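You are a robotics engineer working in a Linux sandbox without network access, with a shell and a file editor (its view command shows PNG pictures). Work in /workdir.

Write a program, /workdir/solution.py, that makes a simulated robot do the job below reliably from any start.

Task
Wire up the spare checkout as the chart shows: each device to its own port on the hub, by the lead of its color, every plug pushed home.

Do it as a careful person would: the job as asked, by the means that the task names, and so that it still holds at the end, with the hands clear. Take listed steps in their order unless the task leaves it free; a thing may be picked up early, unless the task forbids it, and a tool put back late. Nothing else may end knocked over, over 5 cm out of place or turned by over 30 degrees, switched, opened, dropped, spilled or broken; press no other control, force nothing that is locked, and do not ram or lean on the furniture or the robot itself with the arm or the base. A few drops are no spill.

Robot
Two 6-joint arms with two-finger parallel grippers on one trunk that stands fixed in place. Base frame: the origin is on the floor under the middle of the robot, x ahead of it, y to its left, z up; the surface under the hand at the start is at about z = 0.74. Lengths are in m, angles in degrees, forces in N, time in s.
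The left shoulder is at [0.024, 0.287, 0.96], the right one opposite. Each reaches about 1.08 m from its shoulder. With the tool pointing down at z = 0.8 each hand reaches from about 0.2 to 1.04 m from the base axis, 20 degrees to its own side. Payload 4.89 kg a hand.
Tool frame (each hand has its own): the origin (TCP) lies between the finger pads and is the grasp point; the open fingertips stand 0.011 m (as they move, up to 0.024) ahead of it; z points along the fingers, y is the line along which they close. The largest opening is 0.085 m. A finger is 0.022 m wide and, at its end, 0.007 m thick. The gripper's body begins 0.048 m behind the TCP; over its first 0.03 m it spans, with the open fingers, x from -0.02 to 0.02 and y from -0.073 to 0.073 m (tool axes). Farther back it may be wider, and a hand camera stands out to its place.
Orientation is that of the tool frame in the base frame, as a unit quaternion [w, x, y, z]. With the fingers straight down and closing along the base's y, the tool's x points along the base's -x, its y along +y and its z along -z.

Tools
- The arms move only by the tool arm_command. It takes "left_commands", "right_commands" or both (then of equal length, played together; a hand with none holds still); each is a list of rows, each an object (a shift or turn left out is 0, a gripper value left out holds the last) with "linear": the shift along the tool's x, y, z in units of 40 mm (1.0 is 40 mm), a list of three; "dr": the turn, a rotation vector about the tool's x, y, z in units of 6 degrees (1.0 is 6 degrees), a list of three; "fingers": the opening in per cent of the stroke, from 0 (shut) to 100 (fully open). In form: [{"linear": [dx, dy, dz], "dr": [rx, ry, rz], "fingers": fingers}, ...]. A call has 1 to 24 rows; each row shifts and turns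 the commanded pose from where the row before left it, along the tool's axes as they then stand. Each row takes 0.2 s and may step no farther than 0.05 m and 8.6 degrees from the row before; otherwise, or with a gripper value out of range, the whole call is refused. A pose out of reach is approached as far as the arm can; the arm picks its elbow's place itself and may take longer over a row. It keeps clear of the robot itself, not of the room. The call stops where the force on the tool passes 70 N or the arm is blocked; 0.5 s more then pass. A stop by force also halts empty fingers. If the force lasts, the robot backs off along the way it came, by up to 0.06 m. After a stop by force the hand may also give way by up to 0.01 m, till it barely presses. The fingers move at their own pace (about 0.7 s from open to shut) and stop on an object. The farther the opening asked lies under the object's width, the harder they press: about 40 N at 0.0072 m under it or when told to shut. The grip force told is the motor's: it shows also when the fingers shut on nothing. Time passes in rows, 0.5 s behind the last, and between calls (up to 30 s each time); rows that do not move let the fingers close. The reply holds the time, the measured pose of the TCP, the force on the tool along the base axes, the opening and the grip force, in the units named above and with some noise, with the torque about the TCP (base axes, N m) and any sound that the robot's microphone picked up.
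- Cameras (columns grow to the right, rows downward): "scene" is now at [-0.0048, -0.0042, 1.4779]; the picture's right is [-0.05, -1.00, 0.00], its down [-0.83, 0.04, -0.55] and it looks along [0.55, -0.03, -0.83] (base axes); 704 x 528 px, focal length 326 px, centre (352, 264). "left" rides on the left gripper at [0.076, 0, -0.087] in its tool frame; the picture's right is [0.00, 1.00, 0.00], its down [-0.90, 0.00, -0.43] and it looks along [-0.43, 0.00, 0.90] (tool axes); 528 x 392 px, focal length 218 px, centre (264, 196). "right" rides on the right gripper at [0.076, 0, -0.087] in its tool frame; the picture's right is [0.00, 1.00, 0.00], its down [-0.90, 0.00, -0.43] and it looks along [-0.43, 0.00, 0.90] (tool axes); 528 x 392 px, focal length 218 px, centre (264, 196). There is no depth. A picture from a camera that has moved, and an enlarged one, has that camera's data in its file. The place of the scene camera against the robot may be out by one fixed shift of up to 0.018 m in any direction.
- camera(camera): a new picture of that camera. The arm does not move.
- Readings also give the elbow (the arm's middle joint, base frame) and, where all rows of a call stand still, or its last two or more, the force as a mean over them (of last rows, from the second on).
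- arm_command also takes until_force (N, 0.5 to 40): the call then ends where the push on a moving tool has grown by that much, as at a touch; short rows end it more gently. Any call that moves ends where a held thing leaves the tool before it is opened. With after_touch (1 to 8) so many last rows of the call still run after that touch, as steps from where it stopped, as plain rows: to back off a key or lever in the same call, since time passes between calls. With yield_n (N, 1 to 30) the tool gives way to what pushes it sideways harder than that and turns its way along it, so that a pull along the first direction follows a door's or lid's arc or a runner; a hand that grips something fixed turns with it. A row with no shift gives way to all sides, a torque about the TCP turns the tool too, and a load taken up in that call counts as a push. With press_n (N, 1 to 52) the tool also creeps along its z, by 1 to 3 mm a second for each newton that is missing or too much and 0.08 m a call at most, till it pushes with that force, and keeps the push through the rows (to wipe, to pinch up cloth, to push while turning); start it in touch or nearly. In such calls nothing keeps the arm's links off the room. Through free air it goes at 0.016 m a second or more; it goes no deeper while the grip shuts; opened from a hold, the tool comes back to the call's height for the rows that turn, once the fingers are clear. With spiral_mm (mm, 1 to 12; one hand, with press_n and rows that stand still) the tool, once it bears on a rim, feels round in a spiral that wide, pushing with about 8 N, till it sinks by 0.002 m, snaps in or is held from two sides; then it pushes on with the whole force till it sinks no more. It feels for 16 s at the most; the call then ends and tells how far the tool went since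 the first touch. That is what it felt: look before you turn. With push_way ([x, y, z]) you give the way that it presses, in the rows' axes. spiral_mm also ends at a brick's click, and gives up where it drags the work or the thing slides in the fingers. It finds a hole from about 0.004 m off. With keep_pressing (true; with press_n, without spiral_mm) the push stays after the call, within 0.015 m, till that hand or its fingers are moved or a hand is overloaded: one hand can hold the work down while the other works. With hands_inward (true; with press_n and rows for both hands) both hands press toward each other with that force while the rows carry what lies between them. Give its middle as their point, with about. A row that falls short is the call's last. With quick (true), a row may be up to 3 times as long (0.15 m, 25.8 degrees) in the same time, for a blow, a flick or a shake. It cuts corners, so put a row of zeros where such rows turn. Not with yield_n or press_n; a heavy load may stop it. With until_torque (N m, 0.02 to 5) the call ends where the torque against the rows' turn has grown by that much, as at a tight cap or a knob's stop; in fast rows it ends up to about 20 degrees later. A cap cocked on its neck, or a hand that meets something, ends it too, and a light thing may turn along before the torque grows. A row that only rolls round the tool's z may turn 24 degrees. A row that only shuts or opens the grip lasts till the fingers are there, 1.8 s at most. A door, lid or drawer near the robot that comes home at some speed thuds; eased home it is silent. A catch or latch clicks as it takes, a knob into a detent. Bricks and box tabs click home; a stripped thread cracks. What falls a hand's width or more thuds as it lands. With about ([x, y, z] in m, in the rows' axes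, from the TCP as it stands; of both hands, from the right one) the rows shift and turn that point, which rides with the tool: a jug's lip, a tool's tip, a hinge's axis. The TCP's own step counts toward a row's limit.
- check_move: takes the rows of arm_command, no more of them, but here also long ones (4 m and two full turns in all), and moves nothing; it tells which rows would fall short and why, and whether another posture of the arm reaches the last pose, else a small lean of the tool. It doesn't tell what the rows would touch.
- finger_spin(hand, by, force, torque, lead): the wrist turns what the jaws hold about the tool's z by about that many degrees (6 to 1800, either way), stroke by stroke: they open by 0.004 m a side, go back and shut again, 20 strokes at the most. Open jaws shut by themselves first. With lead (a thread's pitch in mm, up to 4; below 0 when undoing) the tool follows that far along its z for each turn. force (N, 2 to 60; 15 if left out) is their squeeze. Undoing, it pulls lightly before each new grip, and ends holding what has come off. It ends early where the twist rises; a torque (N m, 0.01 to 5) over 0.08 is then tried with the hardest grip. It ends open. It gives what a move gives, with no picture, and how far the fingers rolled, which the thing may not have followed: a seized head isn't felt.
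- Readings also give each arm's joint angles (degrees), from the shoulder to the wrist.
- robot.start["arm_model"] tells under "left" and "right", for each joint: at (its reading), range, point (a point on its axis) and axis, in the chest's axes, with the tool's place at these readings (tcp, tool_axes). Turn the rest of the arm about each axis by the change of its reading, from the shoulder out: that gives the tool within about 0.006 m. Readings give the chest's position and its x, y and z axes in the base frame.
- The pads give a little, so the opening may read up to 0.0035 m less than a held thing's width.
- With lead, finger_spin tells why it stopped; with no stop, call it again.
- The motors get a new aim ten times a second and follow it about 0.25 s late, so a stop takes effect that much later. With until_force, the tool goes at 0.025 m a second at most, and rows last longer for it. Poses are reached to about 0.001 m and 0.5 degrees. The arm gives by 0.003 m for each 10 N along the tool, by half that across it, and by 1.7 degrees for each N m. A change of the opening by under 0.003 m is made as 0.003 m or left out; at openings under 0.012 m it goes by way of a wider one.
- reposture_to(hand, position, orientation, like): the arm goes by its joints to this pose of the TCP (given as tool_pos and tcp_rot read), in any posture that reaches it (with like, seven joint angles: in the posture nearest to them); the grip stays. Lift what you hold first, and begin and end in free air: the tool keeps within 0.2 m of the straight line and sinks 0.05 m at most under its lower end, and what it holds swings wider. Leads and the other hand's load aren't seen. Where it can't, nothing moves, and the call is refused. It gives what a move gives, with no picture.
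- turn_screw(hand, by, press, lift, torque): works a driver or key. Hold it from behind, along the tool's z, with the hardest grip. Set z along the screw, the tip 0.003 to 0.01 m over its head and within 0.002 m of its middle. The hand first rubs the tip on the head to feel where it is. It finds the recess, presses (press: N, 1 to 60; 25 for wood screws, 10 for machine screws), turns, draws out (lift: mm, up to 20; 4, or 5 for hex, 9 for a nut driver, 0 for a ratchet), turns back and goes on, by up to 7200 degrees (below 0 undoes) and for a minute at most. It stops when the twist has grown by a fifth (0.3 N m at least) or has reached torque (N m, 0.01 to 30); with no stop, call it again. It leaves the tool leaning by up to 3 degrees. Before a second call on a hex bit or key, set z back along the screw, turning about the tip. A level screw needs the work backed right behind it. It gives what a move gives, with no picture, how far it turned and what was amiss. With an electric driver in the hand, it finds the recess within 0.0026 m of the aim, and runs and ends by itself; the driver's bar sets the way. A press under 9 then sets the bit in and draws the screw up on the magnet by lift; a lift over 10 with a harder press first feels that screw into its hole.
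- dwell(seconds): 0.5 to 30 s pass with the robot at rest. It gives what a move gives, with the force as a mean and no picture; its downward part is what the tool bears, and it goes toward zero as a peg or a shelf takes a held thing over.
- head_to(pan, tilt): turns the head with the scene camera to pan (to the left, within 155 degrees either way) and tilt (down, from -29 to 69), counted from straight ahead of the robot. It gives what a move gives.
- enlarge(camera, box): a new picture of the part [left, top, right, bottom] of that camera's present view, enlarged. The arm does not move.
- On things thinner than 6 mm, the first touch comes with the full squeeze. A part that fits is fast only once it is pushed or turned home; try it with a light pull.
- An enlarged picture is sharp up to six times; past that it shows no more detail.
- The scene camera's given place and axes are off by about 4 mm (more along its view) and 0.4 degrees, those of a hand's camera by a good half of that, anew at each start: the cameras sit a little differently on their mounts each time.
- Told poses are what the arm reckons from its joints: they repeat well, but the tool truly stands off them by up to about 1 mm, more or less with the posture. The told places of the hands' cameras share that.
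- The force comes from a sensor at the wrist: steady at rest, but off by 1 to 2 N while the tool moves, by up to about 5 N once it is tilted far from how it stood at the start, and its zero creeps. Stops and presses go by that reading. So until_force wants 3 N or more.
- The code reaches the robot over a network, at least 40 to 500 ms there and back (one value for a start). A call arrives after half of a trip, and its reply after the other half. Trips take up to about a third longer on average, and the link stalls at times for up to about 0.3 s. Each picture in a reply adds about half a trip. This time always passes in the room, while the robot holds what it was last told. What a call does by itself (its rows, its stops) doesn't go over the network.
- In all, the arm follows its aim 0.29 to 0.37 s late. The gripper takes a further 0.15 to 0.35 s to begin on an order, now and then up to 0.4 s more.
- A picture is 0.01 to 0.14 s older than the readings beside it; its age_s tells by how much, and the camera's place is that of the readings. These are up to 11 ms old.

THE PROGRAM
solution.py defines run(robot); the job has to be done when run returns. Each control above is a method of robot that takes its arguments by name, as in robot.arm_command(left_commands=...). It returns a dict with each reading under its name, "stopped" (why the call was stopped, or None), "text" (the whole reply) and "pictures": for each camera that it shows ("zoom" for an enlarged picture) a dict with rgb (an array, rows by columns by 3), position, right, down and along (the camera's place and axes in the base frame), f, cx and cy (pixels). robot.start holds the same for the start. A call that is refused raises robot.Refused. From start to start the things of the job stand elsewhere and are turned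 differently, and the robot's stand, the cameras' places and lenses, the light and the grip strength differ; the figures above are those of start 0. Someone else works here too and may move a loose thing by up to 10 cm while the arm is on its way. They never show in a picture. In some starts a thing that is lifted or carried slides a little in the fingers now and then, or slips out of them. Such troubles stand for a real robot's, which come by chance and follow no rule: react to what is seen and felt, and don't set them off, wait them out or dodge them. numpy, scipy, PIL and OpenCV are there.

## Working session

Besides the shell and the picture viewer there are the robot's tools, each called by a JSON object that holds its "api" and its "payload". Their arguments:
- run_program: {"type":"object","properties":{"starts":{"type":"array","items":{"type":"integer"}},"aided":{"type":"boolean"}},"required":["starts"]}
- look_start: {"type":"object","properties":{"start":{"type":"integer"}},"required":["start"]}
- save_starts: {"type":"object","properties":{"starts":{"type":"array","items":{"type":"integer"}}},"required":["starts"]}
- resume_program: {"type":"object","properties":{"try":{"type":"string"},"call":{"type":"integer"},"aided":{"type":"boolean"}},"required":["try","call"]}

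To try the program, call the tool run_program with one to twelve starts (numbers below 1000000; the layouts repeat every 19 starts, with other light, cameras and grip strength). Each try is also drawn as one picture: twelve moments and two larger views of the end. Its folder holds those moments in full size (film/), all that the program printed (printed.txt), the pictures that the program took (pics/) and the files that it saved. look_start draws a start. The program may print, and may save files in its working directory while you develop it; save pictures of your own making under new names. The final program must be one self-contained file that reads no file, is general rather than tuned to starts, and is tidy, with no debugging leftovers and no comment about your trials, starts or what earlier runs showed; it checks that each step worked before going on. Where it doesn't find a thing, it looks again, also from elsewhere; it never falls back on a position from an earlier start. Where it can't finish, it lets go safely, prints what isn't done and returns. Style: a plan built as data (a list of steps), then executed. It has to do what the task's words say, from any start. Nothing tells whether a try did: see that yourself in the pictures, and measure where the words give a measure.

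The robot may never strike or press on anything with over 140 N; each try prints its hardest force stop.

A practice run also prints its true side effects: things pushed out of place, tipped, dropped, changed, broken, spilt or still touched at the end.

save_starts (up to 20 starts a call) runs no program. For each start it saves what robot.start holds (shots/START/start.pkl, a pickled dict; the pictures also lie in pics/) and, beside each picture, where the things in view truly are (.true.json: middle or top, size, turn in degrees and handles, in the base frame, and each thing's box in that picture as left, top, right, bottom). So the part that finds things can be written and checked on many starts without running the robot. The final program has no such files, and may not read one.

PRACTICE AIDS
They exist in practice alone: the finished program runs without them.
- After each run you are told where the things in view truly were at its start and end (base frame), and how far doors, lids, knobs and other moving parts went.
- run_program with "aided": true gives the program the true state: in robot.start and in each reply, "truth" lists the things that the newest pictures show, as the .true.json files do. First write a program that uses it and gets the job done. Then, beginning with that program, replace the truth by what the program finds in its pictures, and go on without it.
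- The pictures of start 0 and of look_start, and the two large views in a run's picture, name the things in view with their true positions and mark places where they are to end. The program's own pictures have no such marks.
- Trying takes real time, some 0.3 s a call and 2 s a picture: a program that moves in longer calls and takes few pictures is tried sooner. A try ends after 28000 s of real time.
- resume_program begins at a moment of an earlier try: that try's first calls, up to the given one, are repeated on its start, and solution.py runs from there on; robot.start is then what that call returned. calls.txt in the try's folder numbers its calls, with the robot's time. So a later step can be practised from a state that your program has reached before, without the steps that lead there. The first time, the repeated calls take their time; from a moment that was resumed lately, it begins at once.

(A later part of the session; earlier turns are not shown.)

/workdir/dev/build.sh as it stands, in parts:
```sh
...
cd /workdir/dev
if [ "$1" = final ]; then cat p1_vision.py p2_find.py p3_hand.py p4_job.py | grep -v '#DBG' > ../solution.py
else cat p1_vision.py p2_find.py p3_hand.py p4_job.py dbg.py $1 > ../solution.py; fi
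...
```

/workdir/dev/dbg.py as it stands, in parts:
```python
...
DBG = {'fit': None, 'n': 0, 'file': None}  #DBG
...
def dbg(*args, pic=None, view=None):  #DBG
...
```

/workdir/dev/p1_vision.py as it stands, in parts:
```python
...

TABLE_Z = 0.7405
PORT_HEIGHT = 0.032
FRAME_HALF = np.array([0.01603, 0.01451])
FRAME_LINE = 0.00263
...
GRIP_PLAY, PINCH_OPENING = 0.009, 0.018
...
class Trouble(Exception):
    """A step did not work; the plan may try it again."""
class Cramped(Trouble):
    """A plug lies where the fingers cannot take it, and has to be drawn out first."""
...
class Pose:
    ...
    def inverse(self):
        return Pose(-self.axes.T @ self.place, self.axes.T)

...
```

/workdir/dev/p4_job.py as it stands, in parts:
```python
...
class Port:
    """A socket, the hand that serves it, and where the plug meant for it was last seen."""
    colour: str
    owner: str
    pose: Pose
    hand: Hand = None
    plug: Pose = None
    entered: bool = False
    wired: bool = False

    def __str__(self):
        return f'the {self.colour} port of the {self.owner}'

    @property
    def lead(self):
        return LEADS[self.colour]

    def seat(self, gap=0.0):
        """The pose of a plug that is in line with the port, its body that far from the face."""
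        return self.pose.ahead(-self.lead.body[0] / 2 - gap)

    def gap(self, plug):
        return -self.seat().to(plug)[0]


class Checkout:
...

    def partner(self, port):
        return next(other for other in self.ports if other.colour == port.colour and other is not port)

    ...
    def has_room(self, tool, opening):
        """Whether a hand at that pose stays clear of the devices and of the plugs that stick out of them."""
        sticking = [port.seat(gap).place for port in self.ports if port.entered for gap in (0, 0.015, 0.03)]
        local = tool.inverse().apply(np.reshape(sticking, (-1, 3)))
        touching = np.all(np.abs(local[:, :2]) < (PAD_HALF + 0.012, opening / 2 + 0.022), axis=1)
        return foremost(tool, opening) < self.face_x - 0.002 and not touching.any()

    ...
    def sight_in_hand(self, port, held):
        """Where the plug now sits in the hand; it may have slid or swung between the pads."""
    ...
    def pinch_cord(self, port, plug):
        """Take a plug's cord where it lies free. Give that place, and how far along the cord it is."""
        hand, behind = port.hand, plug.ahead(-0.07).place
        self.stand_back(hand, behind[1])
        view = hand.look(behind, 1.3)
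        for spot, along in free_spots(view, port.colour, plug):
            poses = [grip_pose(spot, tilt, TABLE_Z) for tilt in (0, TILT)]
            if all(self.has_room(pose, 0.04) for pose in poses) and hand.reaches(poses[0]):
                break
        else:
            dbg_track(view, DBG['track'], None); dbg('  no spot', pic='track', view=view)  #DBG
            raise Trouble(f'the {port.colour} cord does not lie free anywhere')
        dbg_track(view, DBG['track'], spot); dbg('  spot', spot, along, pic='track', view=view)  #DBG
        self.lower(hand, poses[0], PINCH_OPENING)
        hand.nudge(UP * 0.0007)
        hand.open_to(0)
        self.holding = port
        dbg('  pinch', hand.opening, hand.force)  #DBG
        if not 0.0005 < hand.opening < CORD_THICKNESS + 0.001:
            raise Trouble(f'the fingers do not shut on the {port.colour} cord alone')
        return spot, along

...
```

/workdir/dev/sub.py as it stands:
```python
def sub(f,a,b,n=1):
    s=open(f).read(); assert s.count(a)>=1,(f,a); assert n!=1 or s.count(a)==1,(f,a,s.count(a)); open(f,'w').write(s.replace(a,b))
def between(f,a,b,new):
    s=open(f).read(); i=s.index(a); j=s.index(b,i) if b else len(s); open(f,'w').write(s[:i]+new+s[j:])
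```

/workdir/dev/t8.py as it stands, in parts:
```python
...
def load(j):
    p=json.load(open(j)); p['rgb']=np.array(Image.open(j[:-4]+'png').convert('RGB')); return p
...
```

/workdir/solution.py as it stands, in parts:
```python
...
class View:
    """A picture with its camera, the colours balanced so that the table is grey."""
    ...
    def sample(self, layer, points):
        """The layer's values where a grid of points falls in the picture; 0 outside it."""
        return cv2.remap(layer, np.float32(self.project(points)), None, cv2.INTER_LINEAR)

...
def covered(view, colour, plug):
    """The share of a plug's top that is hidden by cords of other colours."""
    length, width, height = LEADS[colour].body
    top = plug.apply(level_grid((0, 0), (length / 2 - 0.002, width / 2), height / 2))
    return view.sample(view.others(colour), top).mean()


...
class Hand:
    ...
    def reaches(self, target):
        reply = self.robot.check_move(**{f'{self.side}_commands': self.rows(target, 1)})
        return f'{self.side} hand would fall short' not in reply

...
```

View /workdir/dev/a.png

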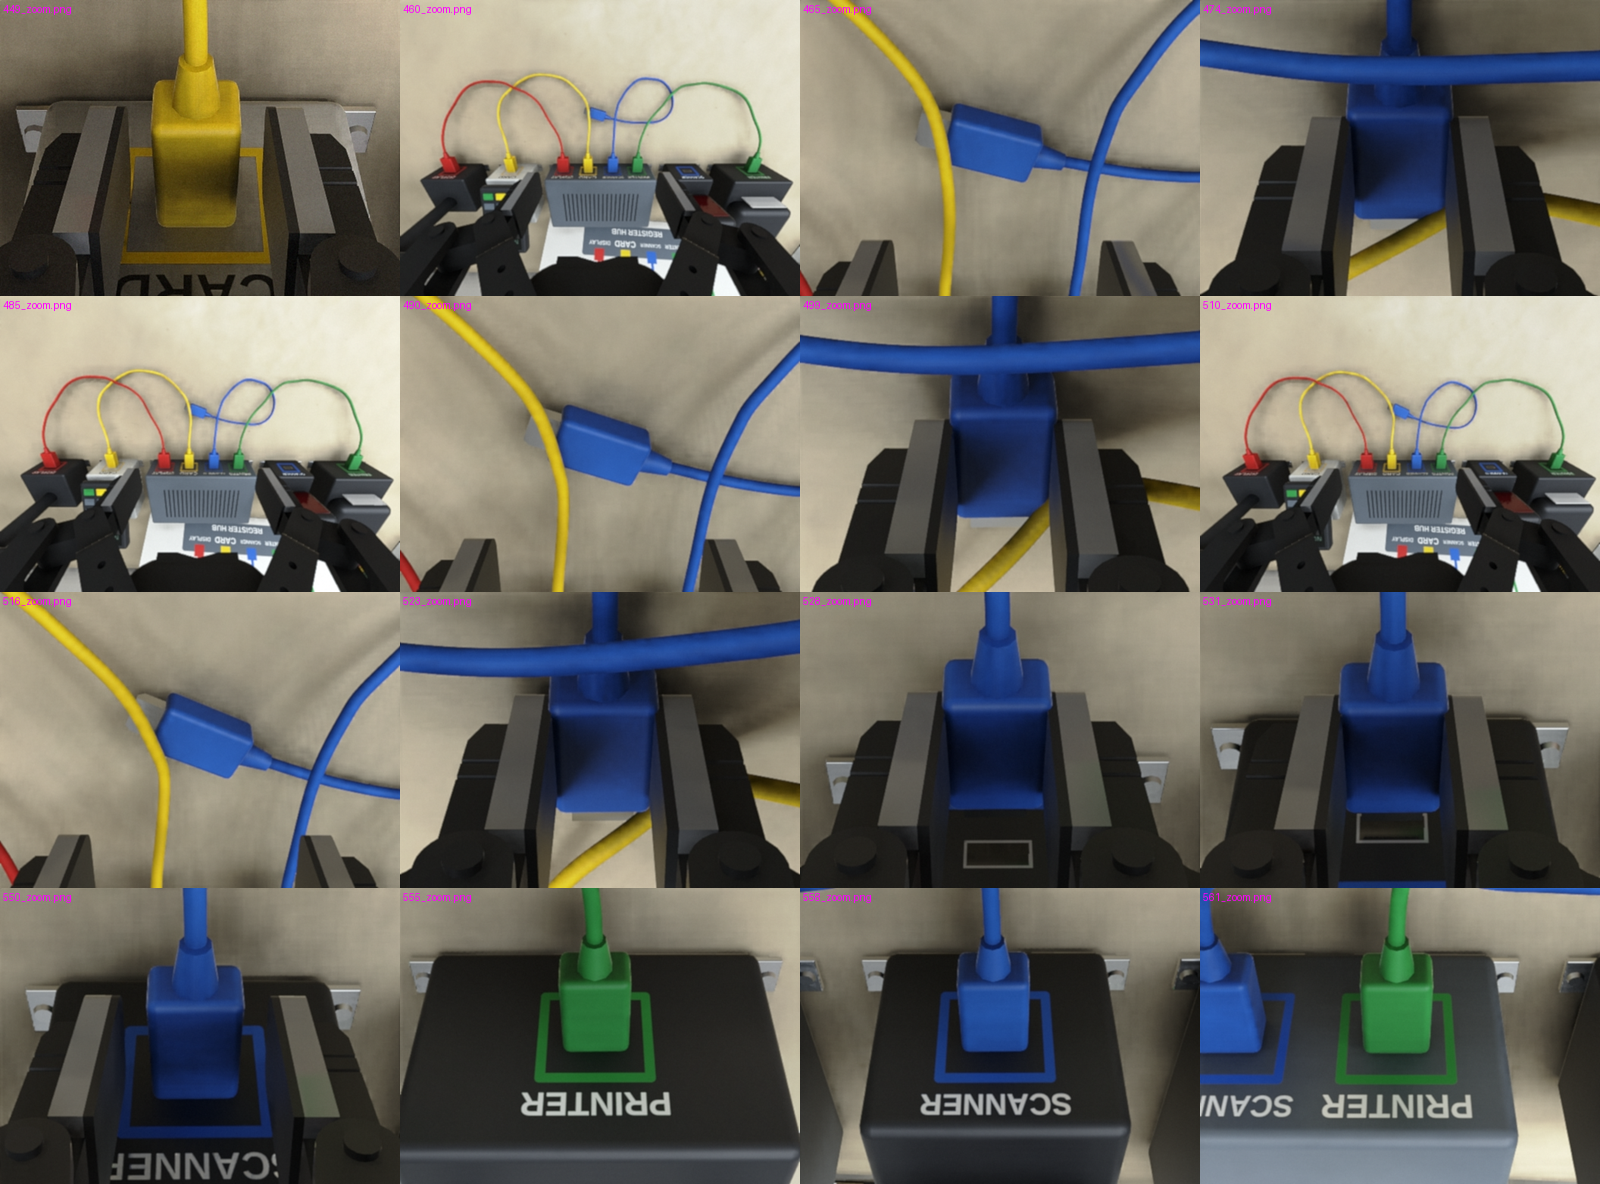

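```bash
cd /workdir; cat > dev/edge.py <<'E'
import sys,pickle,json,numpy as np
sys.path.insert(0,'/workdir')
import importlib.util
spec=importlib.util.spec_from_file_location('s','/workdir/solution.py'); s=importlib.util.module_from_spec(spec); spec.loader.exec_module(s)
for k in range(19):
    st=pickle.load(open(f'shots/{k}/start.pkl','rb'))
    p=st['pictures']['scene']; v=s.View(p,np.ones(3))
    T=json.load(open(f'shots/{k}/pics/000_scene.true.json'))
    xs=np.arange(0.1,0.45,0.001)
    pts=np.array([[[x,y,s.TABLE_Z] for y in np.arange(-0.15,0.25,0.01)] for x in xs])
    prof=np.median(v.sample(v.rgb.mean(2),pts),axis=1)
    g=np.gradient(prof)
    i=[j for j in range(2,len(xs)-2) if g[j]==g[max(0,j-8):j+8].max() and g[j]>1.5]
    things=T if isinstance(T,list) else T.get('things',T)
    globe=[t for t in things if 'globe' in t.get('name','')]
    gx=globe[0]['middle'][0] if globe else np.nan
    print(k,gx,[round(xs[j]-gx,3) for j in i], min(t['middle'][0] for t in things if 'plug' in t.get('name',''))-gx)
E
python dev/edge.py; rm -rf __pycache__; grep -n "def grip" -A62 dev/p4_job.py | sed -n 1,70p; grep -n "def line_up" -A14 dev/p4_job.py; grep -n "def draw_out" -A20 dev/p4_job.py; cat dev/x_stress.py
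```

```text
281:    def grip(self, port, plug, low):
282-        """Shut the fingers on a plug's sides, above any cord that lies by it. Give its pose in the hand."""
283-        hand, width = port.hand, port.lead.body[1]
284-        self.lower(hand, low, width + GRIP_PLAY)
285-        for _ in range(2):
286-            hand.open_to(0)
287-            self.holding = port
288-            dbg('  shut', hand.opening, hand.force)  #DBG
289-            if abs(hand.opening - width) < 0.0013:
290-                return self.sight_in_hand(port, hand.pose.inverse() @ plug)
291-            if hand.opening < width / 2:
292-                raise Trouble(f'the {port.colour} plug is no longer where it was seen')
293-            hand.open_to(width + GRIP_PLAY)
294-            self.holding = None
295-            if hand.pose.place[2] - low.place[2] > 0.002:
296-                break
297-            hand.nudge(UP * CORD_THICKNESS)
298-        raise Cramped(f'the fingers do not shut on the {port.colour} plug alone')
299-
300-    def pick(self, port):
301-        """Take the loose plug meant for the port. Give its pose in the hand."""
302-        plug = self.examine(port, self.spot_plug(port))
303-        bottom = max(TABLE_Z, plug.place[2] - port.lead.body[2] / 2 - 0.001) + 0.0012
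304-        poses = [grip_pose(plug, tilt + plug.rise, bottom) for tilt in (TILT, 12, LEAST_TILT + 1, 22, 0, -12)]
305-        poses = [pose for pose in poses if self.has_room(pose, port.lead.body[1] + GRIP_PLAY)]
306-        low = next((pose for pose in poses if port.hand.reaches(pose)), None)
307-        if low is None:
308-            raise Cramped(f'the hand has no room at the {port.colour} plug')
309-        return self.grip(port, plug, low)
310-
311-    def sight_in_hand(self, port, held):
312-        """Where the plug now sits in the hand; it may have slid or swung between the pads."""
313-        hand, colour = port.hand, port.colour
314-        expected = hand.pose @ held
315-        view = hand.look(expected.place, 4.5)
316-        guess = Pose.level(expected.place, expected.yaw) @ Pose.step([0, 0, 0, 0, -expected.rise, 0])
317-        best, most = None, 0.0
318-        for swing, slide in itertools.product((0, -15, 15), (0, -0.006, 0.006)):
319-            plug, matched = fit_plug(view, colour, guess @ Pose.step([slide, 0, 0, 0, swing, 0]),
320-                                     [0.004, 0.002, 0.003, 1, 8, 1.5], 0.004, held=True)
321-            if matched > most:
322-                best, most = plug, matched
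323-                dbg('  in hand', expected.to(plug) * [1e3, 1e3, 1e3, 1, 1, 1], matched, pic='in hand')  #DBG
324-            if most > 0.8:
325-                break
326-        if most < 0.55:
327-            dbg(None, pic='in hand?', view=view)  #DBG
328-            raise Trouble(f'the {colour} plug does not show between the fingers')
329-        if covered(view, colour, best) > 0.005: dbg('  covered', covered(view, colour, best))  #DBG
330-        if covered(view, colour, best) > 0.08:
331-            raise Cramped(f'another cord is caught in the fingers with the {colour} plug')
332-        return hand.pose.inverse() @ best
333-
334-    def require_good_hold(self, port, held):
335-        tool = port.seat() @ held.inverse()
336-        touches_face = foremost(tool, port.hand.opening) > port.pose.place[0] + 0.002
337-        if touches_face or not LEAST_TILT - 2 < -tool.rise < MOST_TILT:
338-            raise Trouble(f'the {port.colour} plug has to be taken anew to go into its port')
339-
340-    def carry(self, port, held):
341-        """Take the plug over the cords, and hold it before its port."""
342-        hand = port.hand
343-
354:    def line_up(self, port, held):
355-        """Hold the plug in line with the port, its tip just short of it."""
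356-        hand = port.hand
357-        for _ in range(3):
358-            before, held = held, self.sight_in_hand(port, held)
359-            self.require_good_hold(port, held)
360-            hand.move(port.seat(port.lead.tip + 0.005) @ held.inverse(), CARRY_SPEED)
361-            change = before.to(held)
362-            if np.linalg.norm(change[:3]) < 0.0015 and np.linalg.norm(change[3:]) < 2.5:
363-                break
364-        return held
365-
366-    def push(self, port, held):
367-        """Push in small steps, giving way sideways, until the plug snaps home or will go no further."""
368-        hand, axes = port.hand, port.pose.axes
454:    def draw_out(self, port):
455-        """Pull a cramped plug by its cord till it lies where the cord lay free."""
456-        if port.entered:
457-            return
458-        hand, plug, partner = port.hand, self.spot_plug(port), self.partner(port)
459-        spot, along = self.pinch_cord(port, plug)
460-        hand.nudge(UP * 0.015, CARRY_SPEED)
461-        ways = [unit((spot.place - plug.place) * [1, 1, 0]), -spot.axes[:, 0]]
462-        for pull, way in itertools.product(np.arange(along, 0, -0.015), ways):
463-            end = hand.pose.shifted(pull * way)
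464-            taut = partner.entered and np.linalg.norm(end.place - partner.seat().place) > CORD_LENGTH + 0.01 - along
465-            if not taut and self.has_room(end, PINCH_OPENING) and hand.reaches(end):
466-                dbg('  pull', pull, way)  #DBG
467-                hand.glide(end, FEEL_SPEED, until_force=5)
468-                break
469-        self.let_go()
470-
471-    def check(self, port):
472-        """Look whether the port's plug is home. Give the pose of the plug that sits in it, if any."""
473-        sightings = (self.sight_in_port(self.view_of_port(port, back), port) for back in (0.065, 0.045, 0.09))
474-        plug = next((plug for plug in sightings if plug is not None), None)


import random
def wiring_order(job):
    order = [port for port in job.ports if not port.wired]
    RNG.shuffle(order)
    return order
_send = Hand.send
def send(self, rows, **options):
    job = DBG.get('job')
    if DBG.get('carrying') and len(rows) > 1 and DBG['drops'] < 5 and RNG.random() < 0.14:
        DBG['drops'] += 1; DBG['carrying'] = False
        _send(self, rows[:RNG.randrange(1, len(rows))]); _send(self, [{'fingers': 40}])
        dbg('DROPPED', self.pose)
        job.holding = None
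        raise Trouble('test drop')
    return _send(self, rows, **options)
Hand.send = send
_carry = Checkout.carry
def carry(self, port, held):
    DBG['job'] = self; DBG['carrying'] = True; DBG.setdefault('drops', 0)
    try: _carry(self, port, held)
    finally: DBG['carrying'] = False
Checkout.carry = carry
_run = run
def run(robot):
    global RNG
    RNG = random.Random(int(robot.start['pictures']['scene']['rgb'].sum()))
    _run(robot)Traceback (most recent call last):
  File "/workdir/dev/edge.py", line 17, in <module>
    print(k,gx,[round(xs[j]-gx,3) for j in i], min(t['middle'][0] for t in things if 'plug' in t.get('name',''))-gx)
                                               ~~~^^^^^^^^^^^^^^^^^^^^^^^^^^^^^^^^^^^^^^^^^^^^^^^^^^^^^^^^^^^^^^
  File "/workdir/dev/edge.py", line 17, in <genexpr>
    print(k,gx,[round(xs[j]-gx,3) for j in i], min(t['middle'][0] for t in things if 'plug' in t.get('name',''))-gx)
                                                   ~^^^^^^^^^^
KeyError: 'middle'
```

```bash
cd /workdir; head -c 700 shots/0/pics/000_scene.true.json; echo; python - <<'E'
import json
T=json.load(open('/workdir/shots/0/pics/000_scene.true.json'))
things=T if isinstance(T,list) else T.get('things',T)
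for t in things: print({k:v for k,v in t.items() if k!='box'})
E
```

```text
{"time_s": 0.0, "things": [{"name": "green lead", "centre": [0.366, 0.208, 0.744], "corners": [[0.318, 0.243, 0.742], [0.314, 0.169, 0.745], [0.452, 0.163, 0.746], [0.449, 0.262, 0.746]], "top_z": 0.746, "box": [236, 275, 281, 332]}, {"name": "green plug", "centre": [0.475, 0.164, 0.746], "size": [0.018, 0.012, 0.049], "yaw": -86.0, "tilt": 89, "foot_top_z": [0.74, 0.753], "box": [276, 260, 284, 275]}, {"name": "green plug", "centre": [0.472, 0.265, 0.746], "size": [0.018, 0.012, 0.049], "yaw": -83.0, "tilt": 90, "foot_top_z": [0.74, 0.752], "box": [237, 262, 245, 278]}, {"name": "blue lead", "centre": [0.369, 0.111, 0.743], "corners": [[0.306, 0.1, 0.742], [0.423, 0.027, 0.746], [0.468, 0.1
{'name': 'green lead', 'centre': [0.366, 0.208, 0.744], 'corners': [[0.318, 0.243, 0.742], [0.314, 0.169, 0.745], [0.452, 0.163, 0.746], [0.449, 0.262, 0.746]], 'top_z': 0.746}
{'name': 'green plug', 'centre': [0.475, 0.164, 0.746], 'size': [0.018, 0.012, 0.049], 'yaw': -86.0, 'tilt': 89, 'foot_top_z': [0.74, 0.753]}
{'name': 'green plug', 'centre': [0.472, 0.265, 0.746], 'size': [0.018, 0.012, 0.049], 'yaw': -83.0, 'tilt': 90, 'foot_top_z': [0.74, 0.752]}
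{'name': 'blue lead', 'centre': [0.369, 0.111, 0.743], 'corners': [[0.306, 0.1, 0.742], [0.423, 0.027, 0.746], [0.468, 0.121, 0.746], [0.348, 0.167, 0.742]], 'top_z': 0.746}
{'name': 'blue plug', 'centre': [0.443, 0.017, 0.746], 'size': [0.018, 0.012, 0.049], 'yaw': -116.0, 'tilt': 90, 'foot_top_z': [0.74, 0.752]}
{'name': 'blue plug', 'centre': [0.488, 0.111, 0.746], 'size': [0.018, 0.012, 0.049], 'yaw': -115.0, 'tilt': 90, 'foot_top_z': [0.74, 0.752]}
{'name': 'yellow lead', 'centre': [0.354, -0.095, 0.743], 'corners': [[0.297, -0.069, 0.742], [0.302, -0.132, 0.742], [0.444, -0.137, 0.747], [0.432, -0.034, 0.747]], 'top_z': 0.747}
{'name': 'yellow plug', 'centre': [0.456, -0.031, 0.747], 'size': [0.016, 0.014, 0.053], 'yaw': -83.0, 'tilt': 90, 'foot_top_z': [0.74, 0.754]}
{'name': 'yellow plug', 'centre': [0.468, -0.134, 0.747], 'size': [0.016, 0.014, 0.053], 'yaw': -83.0, 'tilt': 90, 'foot_top_z': [0.74, 0.754]}
{'name': 'red lead', 'centre': [0.37, -0.219, 0.743], 'corners': [[0.306, -0.225, 0.742], [0.425, -0.302, 0.746], [0.469, -0.208, 0.746], [0.353, -0.163, 0.742]], 'top_z': 0.746}
{'name': 'red plug', 'centre': [0.489, -0.217, 0.746], 'size': [0.021, 0.012, 0.049], 'yaw': -115.0, 'tilt': 90, 'foot_top_z': [0.74, 0.752]}
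{'name': 'red plug', 'centre': [0.445, -0.312, 0.746], 'size': [0.021, 0.012, 0.049], 'yaw': -115.0, 'tilt': 90, 'foot_top_z': [0.74, 0.752]}
{'name': 'wiring chart', 'centre': [0.8, -0.087, 0.873], 'size': [0.42, 0.193, 0.265], 'yaw': -84.0, 'tilt': 0, 'foot_top_z': [0.74, 1.005]}
```

```bash
cd /workdir; python - <<'E'
s=open('dev/edge.py').read()
i=s.index("    globe=")
s=s[:i]+"""    chart=[t for t in things if 'chart' in t['name']]
    leads=[t for t in things if 'lead' in t['name']]
    print(k,chart[0]['centre'][0] if chart else None,[round(xs[j],3) for j in i], 'plugs from',min(t['centre'][0] for t in things if 'plug' in t['name']),'cords from',min(c[0] for t in leads for c in t['corners']))
"""
open('dev/edge.py','w').write(s)
E
python dev/edge.py; rm -rf __pycache__
```

```text
0 0.8 [np.float64(0.175), np.float64(0.247), np.float64(0.312)] plugs from 0.443 cords from 0.297
1 0.848 [np.float64(0.174), np.float64(0.297)] plugs from 0.406 cords from 0.259
2 0.91 [np.float64(0.183), np.float64(0.354)] plugs from 0.496 cords from 0.363
3 None [np.float64(0.184), np.float64(0.307)] plugs from 0.422 cords from 0.29
4 0.802 [np.float64(0.19), np.float64(0.261)] plugs from 0.356 cords from 0.224
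5 0.807 [np.float64(0.191), np.float64(0.262)] plugs from 0.379 cords from 0.245
6 0.826 [np.float64(0.181), np.float64(0.251)] plugs from 0.364 cords from 0.207
7 0.85 [np.float64(0.182), np.float64(0.304)] plugs from 0.431 cords from 0.278
8 0.84 [np.float64(0.181), np.float64(0.301)] plugs from 0.441 cords from 0.289
9 0.809 [np.float64(0.175), np.float64(0.245)] plugs from 0.425 cords from 0.274
10 None [np.float64(0.187), np.float64(0.348), np.float64(0.36)] plugs from 0.425 cords from 0.29
11 0.744 [np.float64(0.181), np.float64(0.201)] plugs from 0.347 cords from 0.208
12 0.793 [np.float64(0.174), np.float64(0.245), np.float64(0.292)] plugs from 0.38 cords from 0.244
13 0.802 [np.float64(0.174), np.float64(0.245)] plugs from 0.431 cords from 0.286
14 0.881 [np.float64(0.175), np.float64(0.297)] plugs from 0.457 cords from 0.303
15 0.795 [np.float64(0.176), np.float64(0.248)] plugs from 0.41 cords from 0.28
16 0.82 [np.float64(0.18), np.float64(0.25)] plugs from 0.415 cords from 0.258
17 None [np.float64(0.173), np.float64(0.346)] plugs from 0.516 cords from 0.358
18 0.797 [np.float64(0.187), np.float64(0.258)] plugs from 0.441 cords from 0.289
```

```bash
cd /workdir/dev; python - <<'E'
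from sub import *
f='p4_job.py'
sub(f,"""                return self.sight_in_hand(port, hand.pose.inverse() @ plug)
""","""                held = hand.pose.inverse() @ plug
                return self.sight_in_hand(port, held) or held
""")
sub(f,'''"""Where the plug now sits in the hand; it may have slid or swung between the pads."""''',
 '''"""Where the plug now sits in the hand, or None if it is hidden. It may have slid or swung between the pads."""''')
sub(f,"best, most = None, 0.0\n        for swing","best, most = None, 0.55\n        for swing")
between(f,"        if most < 0.55:\n","    def require_good_hold","""        if best is None: dbg('  in hand: hidden', pic='in hand?', view=view)  #DBG
        if covered(view, colour, best or expected) > 0.005: dbg('  covered', covered(view, colour, best or expected))  #DBG
        if covered(view, colour, best or expected) > 0.08:
            raise Cramped(f'another cord is caught in the fingers with the {colour} plug')
        return best and hand.pose.inverse() @ best

""")
sub(f,"""            before, held = held, self.sight_in_hand(port, held)
""","""            before, held = held, self.sight_in_hand(port, held)
            if held is None:
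                raise Trouble(f'the {port.colour} plug does not show between the fingers')
""")
sub(f,"""            if all(self.has_room(pose, 0.04) for pose in poses) and hand.reaches(poses[0]):
""","""            on_table = spot.place[0] > self.edge_x + 0.005
            if on_table and all(self.has_room(pose, 0.04) for pose in poses) and hand.reaches(poses[0]):
""")
sub(f,"""            if not taut and self.has_room(end, PINCH_OPENING) and hand.reaches(end):
""","""            on_table = plug.place[0] + pull * ways[0][0] > min(self.edge_x + 0.035, plug.place[0])
            if on_table and not taut and self.has_room(end, PINCH_OPENING) and hand.reaches(end):
""")
sub(f,"""    def partner(self, port):
""","""    @property
    def edge_x(self):
        return self.face_x - TABLE_STRIP

    def partner(self, port):
""")
sub('p1_vision.py',"TABLE_Z = 0.7405\n","TABLE_Z = 0.7405\nTABLE_STRIP = 0.3\n")
E
./build.sh final; awk 'length>120' ../solution.py; diff final_v1.py ../solution.py; ./build.sh x_stress.py; cat log.sh; cat dbg.py | head -50
```

```text
1122 ../solution.py
22a23
> TABLE_STRIP = 0.3
588a590,593
>     @property
>     def edge_x(self):
>         return self.face_x - TABLE_STRIP
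> 
824c829,830
<                 return self.sight_in_hand(port, hand.pose.inverse() @ plug)
---
>                 held = hand.pose.inverse() @ plug
>                 return self.sight_in_hand(port, held) or held
846c852
<         """Where the plug now sits in the hand; it may have slid or swung between the pads."""
---
>         """Where the plug now sits in the hand, or None if it is hidden. It may have slid or swung between the pads."""
851c857
<         best, most = None, 0.0
---
>         best, most = None, 0.55
859,861c865
<         if most < 0.55:
<             raise Trouble(f'the {colour} plug does not show between the fingers')
<         if covered(view, colour, best) > 0.08:
---
>         if covered(view, colour, best or expected) > 0.08:
863c867
<         return hand.pose.inverse() @ best
---
>         return best and hand.pose.inverse() @ best
889a894,895
>             if held is None:
>                 raise Trouble(f'the {port.colour} plug does not show between the fingers')
965c971,972
<             if all(self.has_room(pose, 0.04) for pose in poses) and hand.reaches(poses[0]):
---
>             on_table = spot.place[0] > self.edge_x + 0.005
>             if on_table and all(self.has_room(pose, 0.04) for pose in poses) and hand.reaches(poses[0]):
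988c995,996
<             if not taut and self.has_room(end, PINCH_OPENING) and hand.reaches(end):
---
>             on_table = plug.place[0] + pull * ways[0][0] > min(self.edge_x + 0.035, plug.place[0])
>             if on_table and not taut and self.has_room(end, PINCH_OPENING) and hand.reaches(end):
1212 ../solution.py
#!/bin/bash
grep -v '^    tip' /workdir/runs/$1/dbg.txt | cut -c1-170
import os, pickle  #DBG
DBG = {'fit': None, 'n': 0, 'file': None}  #DBG
def dbg_fit(view, pose, points, edges, clear, matched):  #DBG
    DBG['fit'] = (view, view.project(pose.apply(points)), edges, clear, matched)  #DBG
def dbg_image():  #DBG
    view, px, edges, clear, matched = DBG['fit']  #DBG
    im = np.ascontiguousarray(view.raw.copy())  #DBG
    for p, e, c in zip(px, edges, clear):  #DBG
        good = c and np.linalg.norm(p - e) < 1.5  #DBG
        cv2.circle(im, tuple(np.int32(p * 16)), 16, (255, 0, 255) if good else (0, 255, 255), -1, shift=4)  #DBG
    return im  #DBG
def dbg_text(a):  #DBG
    if isinstance(a, Pose): return f"[{' '.join(f'{x*1e3:.1f}' for x in a.place)} | {' '.join(f'{x:.1f}' for x in Rotation.from_matrix(a.axes).as_euler('xyz', degrees=True))}]"  #DBG
    if isinstance(a, np.ndarray): return '[' + ' '.join(f'{x:.2f}' for x in a.ravel()) + ']'  #DBG
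    if isinstance(a, (list, tuple)): return '(' + ' '.join(map(dbg_text, a)) + ')'  #DBG
    if isinstance(a, (float, np.floating)): return f'{a:.4g}'  #DBG
    return str(a)  #DBG
def dbg(*args, pic=None, view=None):  #DBG
    if DBG['file'] is None: DBG['file'] = open('dbg.txt', 'w'); os.makedirs('dbg', exist_ok=True)  #DBG
    tag = ''  #DBG
    if pic and (view or DBG['fit']):  #DBG
        DBG['n'] += 1; tag = f" <{DBG['n']}>"  #DBG
        cv2.imwrite(f"dbg/{DBG['n']:03d}_{pic.replace(' ', '_')}.jpg", (view.raw if view else dbg_image())[::-1, ::-1, ::-1])  #DBG
        v = view or DBG['fit'][0]  #DBG
        pickle.dump(v.source, open(f"dbg/{DBG['n']:03d}.pkl", 'wb'))  #DBG
    print(' '.join(dbg_text(a) for a in args if a is not None) + tag, file=DBG['file'], flush=True)  #DBG
def dbg_track(view, track, spot):  #DBG
    view.raw = np.ascontiguousarray(view.raw.copy())  #DBG
    for p in track: cv2.circle(view.raw, tuple(np.int32(view.project(p.place) * 16)), 20, (255, 0, 255), -1, shift=4)  #DBG
    if spot: cv2.polylines(view.raw, [np.int32(view.project(spot.apply([[.024,.024,0],[.024,-.024,0],[-.024,-.024,0],[-.024,.024,0]])))], True, (0, 255, 255))  #DBG
```

{"api": "run_program", "payload": {"starts": [81,10,4,6,12,1]}}

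```text
start 81: the program ran to its end; ended at 1469 s after 1078 calls; force stops 0; side effects: none; picture: runs/018_start81/film.png
truly, at the start (base frame, m): green lead middle [0.366, 0.143, 0.743]; green plug middle [0.455, 0.064, 0.746], turned -105.0 degrees; green plug middle [0.483, 0.165, 0.746], turned -105.0 degrees; blue lead middle [0.309, -0.014, 0.743]; blue plug middle [0.379, -0.111, 0.746], turned -118.0 degrees; blue plug middle [0.428, -0.019, 0.746], turned -118.0 degrees; yellow lead middle [0.386, -0.055, 0.748]; yellow plug middle [0.503, -0.043, 0.747], turned -110.0 degrees; yellow plug middle [0.467, -0.141, 0.747], turned -110.0 degrees; red lead middle [0.365, -0.243, 0.743]; red plug middle [0.479, -0.206, 0.746], turned -98.0 degrees; red plug middle [0.465, -0.309, 0.746], turned -98.0 degrees; wiring chart middle [0.807, 0.06, 0.873], turned -96.0 degrees; gumball refill jar middle [0.828, 0.41, 0.815], turned -102.0 degrees; globe middle [0.548, 0.505, 0.788], turned 90.0 degrees
truly, at the end (base frame, m): green lead middle [0.424, 0.083, 0.75]; green plug middle [0.532, 0.049, 0.772], turned -90.0 degrees; green plug middle [0.519, 0.171, 0.746], turned -64.0 degrees; blue lead middle [0.45, 0.094, 0.755]; blue plug middle [0.532, 0.146, 0.771], turned -88.0 degrees; blue plug middle [0.532, 0.004, 0.772], turned -91.0 degrees; yellow lead middle [0.431, -0.116, 0.758]; yellow plug middle [0.534, -0.043, 0.772], turned -90.0 degrees; yellow plug middle [0.535, -0.188, 0.772], turned -90.0 degrees; red lead middle [0.436, -0.195, 0.765]; red plug middle [0.532, -0.089, 0.772], turned -90.0 degrees; red plug middle [0.532, -0.303, 0.772], turned -90.0 degrees; machine lid middle [0.398, 0.48, 0.755], turned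 90.0 degrees; globe middle [0.548, 0.505, 0.788], turned 90.0 degrees; lock knob middle [0.463, 0.61, 0.75], turned 90.0 degrees; sealing ring middle [0.343, 0.615, 0.746], turned 90.0 degrees
connect: test drop
connect: test drop
connect: test drop
connect: test drop
connect: test drop
connect: another cord lies on the blue plug
draw_out: no loose blue plug is to be seen
connect: no loose blue plug is to be seen
connect: no loose blue plug is to be seen
connect: no loose blue plug is to be seen
connect: another cord lies on the blue plug
connect: the hand has no room at the green plug
connect: the hand has no room at the green plug
draw_out: something lies in the way of the fingers
connect: the hand has no room at the green plug
connect: the hand has no room at the green plug
connect: the hand has no room at the green plug
draw_out: something lies in the way of the fingers
connect: the hand has no room at the green plug
draw_out: the fingers do not shut on the green cord alone
connect: the hand has no room at the green plug
connect: the hand has no room at the green plug
connect: the hand has no room at the green plug
draw_out: something lies in the way of the fingers
connect: the hand has no room at the green plug
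connect: the hand has no room at the green plug
draw_out: something lies in the way of the fingers
connect: the hand has no room at the green plug
Not done: no plug is home in the green port of the device.

start 10: the program ran to its end; ended at 789 s after 547 calls; force stops 0; side effects: none; picture: runs/018_start10/film.png
truly, at the start (base frame, m): green lead middle [0.346, 0.083, 0.74]; green plug middle [0.465, 0.076, 0.746], turned -68.0 degrees; green plug middle [0.425, 0.172, 0.746], turned -67.0 degrees; blue lead middle [0.495, 0.045, 0.743]; blue plug middle [0.605, -0.001, 0.746], turned -87.0 degrees; blue plug middle [0.599, 0.103, 0.746], turned -87.0 degrees; yellow lead middle [0.412, -0.062, 0.743]; yellow plug middle [0.53, -0.037, 0.747], turned -103.0 degrees; yellow plug middle [0.506, -0.138, 0.747], turned -103.0 degrees; red lead middle [0.478, -0.268, 0.743]; red plug middle [0.574, -0.197, 0.746], turned -79.0 degrees; red plug middle [0.594, -0.299, 0.746], turned -79.0 degrees
truly, at the end (base frame, m): green lead middle [0.537, 0.161, 0.757]; green plug middle [0.632, 0.049, 0.772], turned -90.0 degrees; green plug middle [0.632, 0.265, 0.772], turned -90.0 degrees; blue lead middle [0.529, 0.076, 0.755]; blue plug middle [0.632, 0.003, 0.772], turned -90.0 degrees; blue plug middle [0.632, 0.146, 0.772], turned -90.0 degrees; yellow lead middle [0.529, -0.118, 0.755]; yellow plug middle [0.634, -0.043, 0.772], turned -90.0 degrees; yellow plug middle [0.635, -0.188, 0.772], turned -90.0 degrees; red lead middle [0.537, -0.196, 0.758]; red plug middle [0.632, -0.089, 0.772], turned -89.0 degrees; red plug middle [0.632, -0.303, 0.772], turned -91.0 degrees; machine lid middle [0.498, 0.48, 0.755], turned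 90.0 degrees; globe middle [0.648, 0.505, 0.788], turned 90.0 degrees; sealing ring middle [0.443, 0.615, 0.746], turned 90.0 degrees; lock knob middle [0.563, 0.61, 0.75], turned 90.0 degrees
connect: test drop
connect: test drop
connect: another cord lies on the red plug
connect: test drop
Done: all eight plugs are home.

start 4: the program ran to its end; ended at 775 s after 572 calls; force stops 0; side effects: none; picture: runs/018_start4/film.png
truly, at the start (base frame, m): green lead middle [0.282, -0.038, 0.743]; green plug middle [0.405, -0.046, 0.746], turned -70.0 degrees; green plug middle [0.356, 0.051, 0.746], turned -69.0 degrees; blue lead middle [0.379, -0.083, 0.743]; blue plug middle [0.498, -0.087, 0.746], turned -66.0 degrees; blue plug middle [0.456, 0.008, 0.746], turned -67.0 degrees; yellow lead middle [0.37, -0.216, 0.743]; yellow plug middle [0.464, -0.139, 0.747], turned -76.0 degrees; yellow plug middle [0.488, -0.241, 0.747], turned -77.0 degrees; red lead middle [0.316, -0.317, 0.744]; red plug middle [0.394, -0.226, 0.746], turned -67.0 degrees; red plug middle [0.435, -0.322, 0.746], turned -66.0 degrees; wiring chart middle [0.802, -0.178, 0.873], turned -88.0 degrees; globe middle [0.548, 0.405, 0.788], turned 90.0 degrees; gumball refill jar middle [0.828, 0.31, 0.815], turned -102.0 degrees; machine lid middle [0.398, 0.38, 0.755], turned 90.0 degrees
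truly, at the end (base frame, m): green lead middle [0.437, 0.057, 0.758]; green plug middle [0.532, -0.051, 0.772], turned -90.0 degrees; green plug middle [0.532, 0.165, 0.772], turned -90.0 degrees; blue lead middle [0.429, -0.027, 0.755]; blue plug middle [0.532, -0.097, 0.772], turned -90.0 degrees; blue plug middle [0.532, 0.046, 0.772], turned -90.0 degrees; yellow lead middle [0.429, -0.216, 0.755]; yellow plug middle [0.534, -0.143, 0.772], turned -90.0 degrees; yellow plug middle [0.534, -0.288, 0.772], turned -90.0 degrees; red lead middle [0.437, -0.295, 0.758]; red plug middle [0.532, -0.189, 0.772], turned -90.0 degrees; red plug middle [0.532, -0.403, 0.772], turned -90.0 degrees; globe middle [0.548, 0.405, 0.788], turned 90.0 degrees; machine lid middle [0.398, 0.38, 0.755], turned 90.0 degrees; lock knob middle [0.463, 0.51, 0.75], turned 90.0 degrees; sealing ring middle [0.343, 0.515, 0.746], turned 90.0 degrees
connect: test drop
connect: test drop
connect: test drop
connect: test drop
connect: test drop
Done: all eight plugs are home.

start 6: the program ran to its end; ended at 796 s after 608 calls; force stops 0; side effects: none; picture: runs/018_start6/film.png
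truly, at the start (base frame, m): green lead middle [0.298, 0.225, 0.743]; green plug middle [0.41, 0.185, 0.746], turned -84.0 degrees; green plug middle [0.399, 0.289, 0.746], turned -84.0 degrees; blue lead middle [0.371, 0.09, 0.743]; blue plug middle [0.472, 0.026, 0.746], turned -96.0 degrees; blue plug middle [0.483, 0.13, 0.746], turned -96.0 degrees; yellow lead middle [0.321, -0.043, 0.743]; yellow plug middle [0.397, 0.051, 0.747], turned -64.0 degrees; yellow plug middle [0.442, -0.043, 0.747], turned -64.0 degrees; red lead middle [0.267, -0.15, 0.742]; red plug middle [0.381, -0.117, 0.746], turned -100.0 degrees; red plug middle [0.364, -0.22, 0.746], turned -100.0 degrees; globe middle [0.548, 0.505, 0.788], turned 90.0 degrees; gumball refill jar middle [0.828, 0.41, 0.815], turned -102.0 degrees; wiring chart middle [0.826, 0.059, 0.873], turned -89.0 degrees; machine lid middle [0.398, 0.48, 0.755], turned 90.0 degrees
truly, at the end (base frame, m): green lead middle [0.437, 0.157, 0.758]; green plug middle [0.532, 0.049, 0.772], turned -90.0 degrees; green plug middle [0.532, 0.265, 0.772], turned -90.0 degrees; blue lead middle [0.429, 0.077, 0.755]; blue plug middle [0.532, 0.003, 0.772], turned -90.0 degrees; blue plug middle [0.532, 0.146, 0.772], turned -90.0 degrees; yellow lead middle [0.429, -0.116, 0.756]; yellow plug middle [0.534, -0.043, 0.772], turned -90.0 degrees; yellow plug middle [0.534, -0.188, 0.772], turned -90.0 degrees; red lead middle [0.437, -0.199, 0.757]; red plug middle [0.532, -0.089, 0.772], turned -90.0 degrees; red plug middle [0.532, -0.303, 0.772], turned -90.0 degrees; machine lid middle [0.398, 0.48, 0.755], turned 90.0 degrees; globe middle [0.548, 0.505, 0.788], turned 90.0 degrees; lock knob middle [0.463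, 0.61, 0.75], turned 90.0 degrees; sealing ring middle [0.343, 0.615, 0.746], turned 90.0 degrees
connect: something lies in the way of the fingers
draw_out: the yellow cord does not lie free anywhere
connect: test drop
connect: another cord lies on the green plug
connect: test drop
connect: test drop
connect: test drop
Done: all eight plugs are home.

start 12: the program ran to its end; ended at 811 s after 552 calls; force stops 0; side effects: none; picture: runs/018_start12/film.png
truly, at the start (base frame, m): green lead middle [0.3, 0.07, 0.744]; green plug middle [0.418, 0.062, 0.746], turned -65.0 degrees; green plug middle [0.38, 0.158, 0.746], turned -69.0 degrees; blue lead middle [0.347, 0.068, 0.743]; blue plug middle [0.452, 0.009, 0.746], turned -91.0 degrees; blue plug middle [0.456, 0.119, 0.746], turned -92.0 degrees; yellow lead middle [0.365, -0.113, 0.743]; yellow plug middle [0.461, -0.04, 0.747], turned -79.0 degrees; yellow plug middle [0.482, -0.142, 0.747], turned -79.0 degrees; red lead middle [0.373, -0.321, 0.743]; red plug middle [0.481, -0.27, 0.746], turned -90.0 degrees; red plug middle [0.48, -0.374, 0.746], turned -90.0 degrees; globe middle [0.548, 0.505, 0.788], turned 90.0 degrees; wiring chart middle [0.793, -0.113, 0.873], turned -90.0 degrees; gumball refill jar middle [0.828, 0.41, 0.815], turned -102.0 degrees; machine lid middle [0.398, 0.48, 0.755], turned 90.0 degrees
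truly, at the end (base frame, m): green lead middle [0.437, 0.157, 0.758]; green plug middle [0.532, 0.049, 0.772], turned -90.0 degrees; green plug middle [0.532, 0.265, 0.772], turned -90.0 degrees; blue lead middle [0.429, 0.076, 0.755]; blue plug middle [0.532, 0.003, 0.772], turned -90.0 degrees; blue plug middle [0.532, 0.146, 0.772], turned -90.0 degrees; yellow lead middle [0.429, -0.115, 0.755]; yellow plug middle [0.534, -0.043, 0.772], turned -90.0 degrees; yellow plug middle [0.534, -0.188, 0.772], turned -90.0 degrees; red lead middle [0.437, -0.196, 0.758]; red plug middle [0.532, -0.089, 0.772], turned -90.0 degrees; red plug middle [0.532, -0.303, 0.772], turned -90.0 degrees; machine lid middle [0.398, 0.48, 0.755], turned 90.0 degrees; globe middle [0.548, 0.505, 0.788], turned 90.0 degrees; lock knob middle [0.463, 0.61, 0.75], turned 90.0 degrees; sealing ring middle [0.343, 0.615, 0.746], turned 90.0 degrees
connect: test drop
connect: test drop
connect: test drop
connect: test drop
connect: test drop
Done: all eight plugs are home.

start 1: the program ran to its end; ended at 589 s after 460 calls; force stops 0; side effects: none; picture: runs/018_start1/film.png
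truly, at the start (base frame, m): green lead middle [0.319, 0.15, 0.742]; green plug middle [0.406, 0.065, 0.746], turned -108.0 degrees; green plug middle [0.436, 0.169, 0.747], turned -110.0 degrees; blue lead middle [0.445, 0.191, 0.743]; blue plug middle [0.525, 0.102, 0.746], turned -112.0 degrees; blue plug middle [0.564, 0.199, 0.746], turned -112.0 degrees; yellow lead middle [0.371, -0.088, 0.743]; yellow plug middle [0.489, -0.059, 0.747], turned -102.0 degrees; yellow plug middle [0.467, -0.161, 0.747], turned -102.0 degrees; red lead middle [0.434, -0.376, 0.743]; red plug middle [0.509, -0.283, 0.746], turned -65.0 degrees; red plug middle [0.553, -0.377, 0.746], turned -65.0 degrees; globe middle [0.598, 0.505, 0.788], turned 90.0 degrees; wiring chart middle [0.848, -0.121, 0.873], turned -97.0 degrees; machine lid middle [0.448, 0.48, 0.755], turned 90.0 degrees
truly, at the end (base frame, m): green lead middle [0.489, 0.146, 0.756]; green plug middle [0.582, 0.049, 0.772], turned -90.0 degrees; green plug middle [0.582, 0.265, 0.772], turned -90.0 degrees; blue lead middle [0.488, 0.105, 0.757]; blue plug middle [0.582, 0.003, 0.772], turned -90.0 degrees; blue plug middle [0.582, 0.146, 0.772], turned -90.0 degrees; yellow lead middle [0.479, -0.119, 0.755]; yellow plug middle [0.584, -0.043, 0.772], turned -89.0 degrees; yellow plug middle [0.584, -0.188, 0.772], turned -89.0 degrees; red lead middle [0.487, -0.195, 0.758]; red plug middle [0.582, -0.089, 0.772], turned -90.0 degrees; red plug middle [0.582, -0.303, 0.772], turned -91.0 degrees; machine lid middle [0.448, 0.48, 0.755], turned 90.0 degrees; globe middle [0.598, 0.505, 0.788], turned 90.0 degrees; sealing ring middle [0.393, 0.615, 0.746], turned 90.0 degrees; lock knob middle [0.513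, 0.61, 0.75], turned 90.0 degrees
connect: test drop
Done: all eight plugs are home.
```

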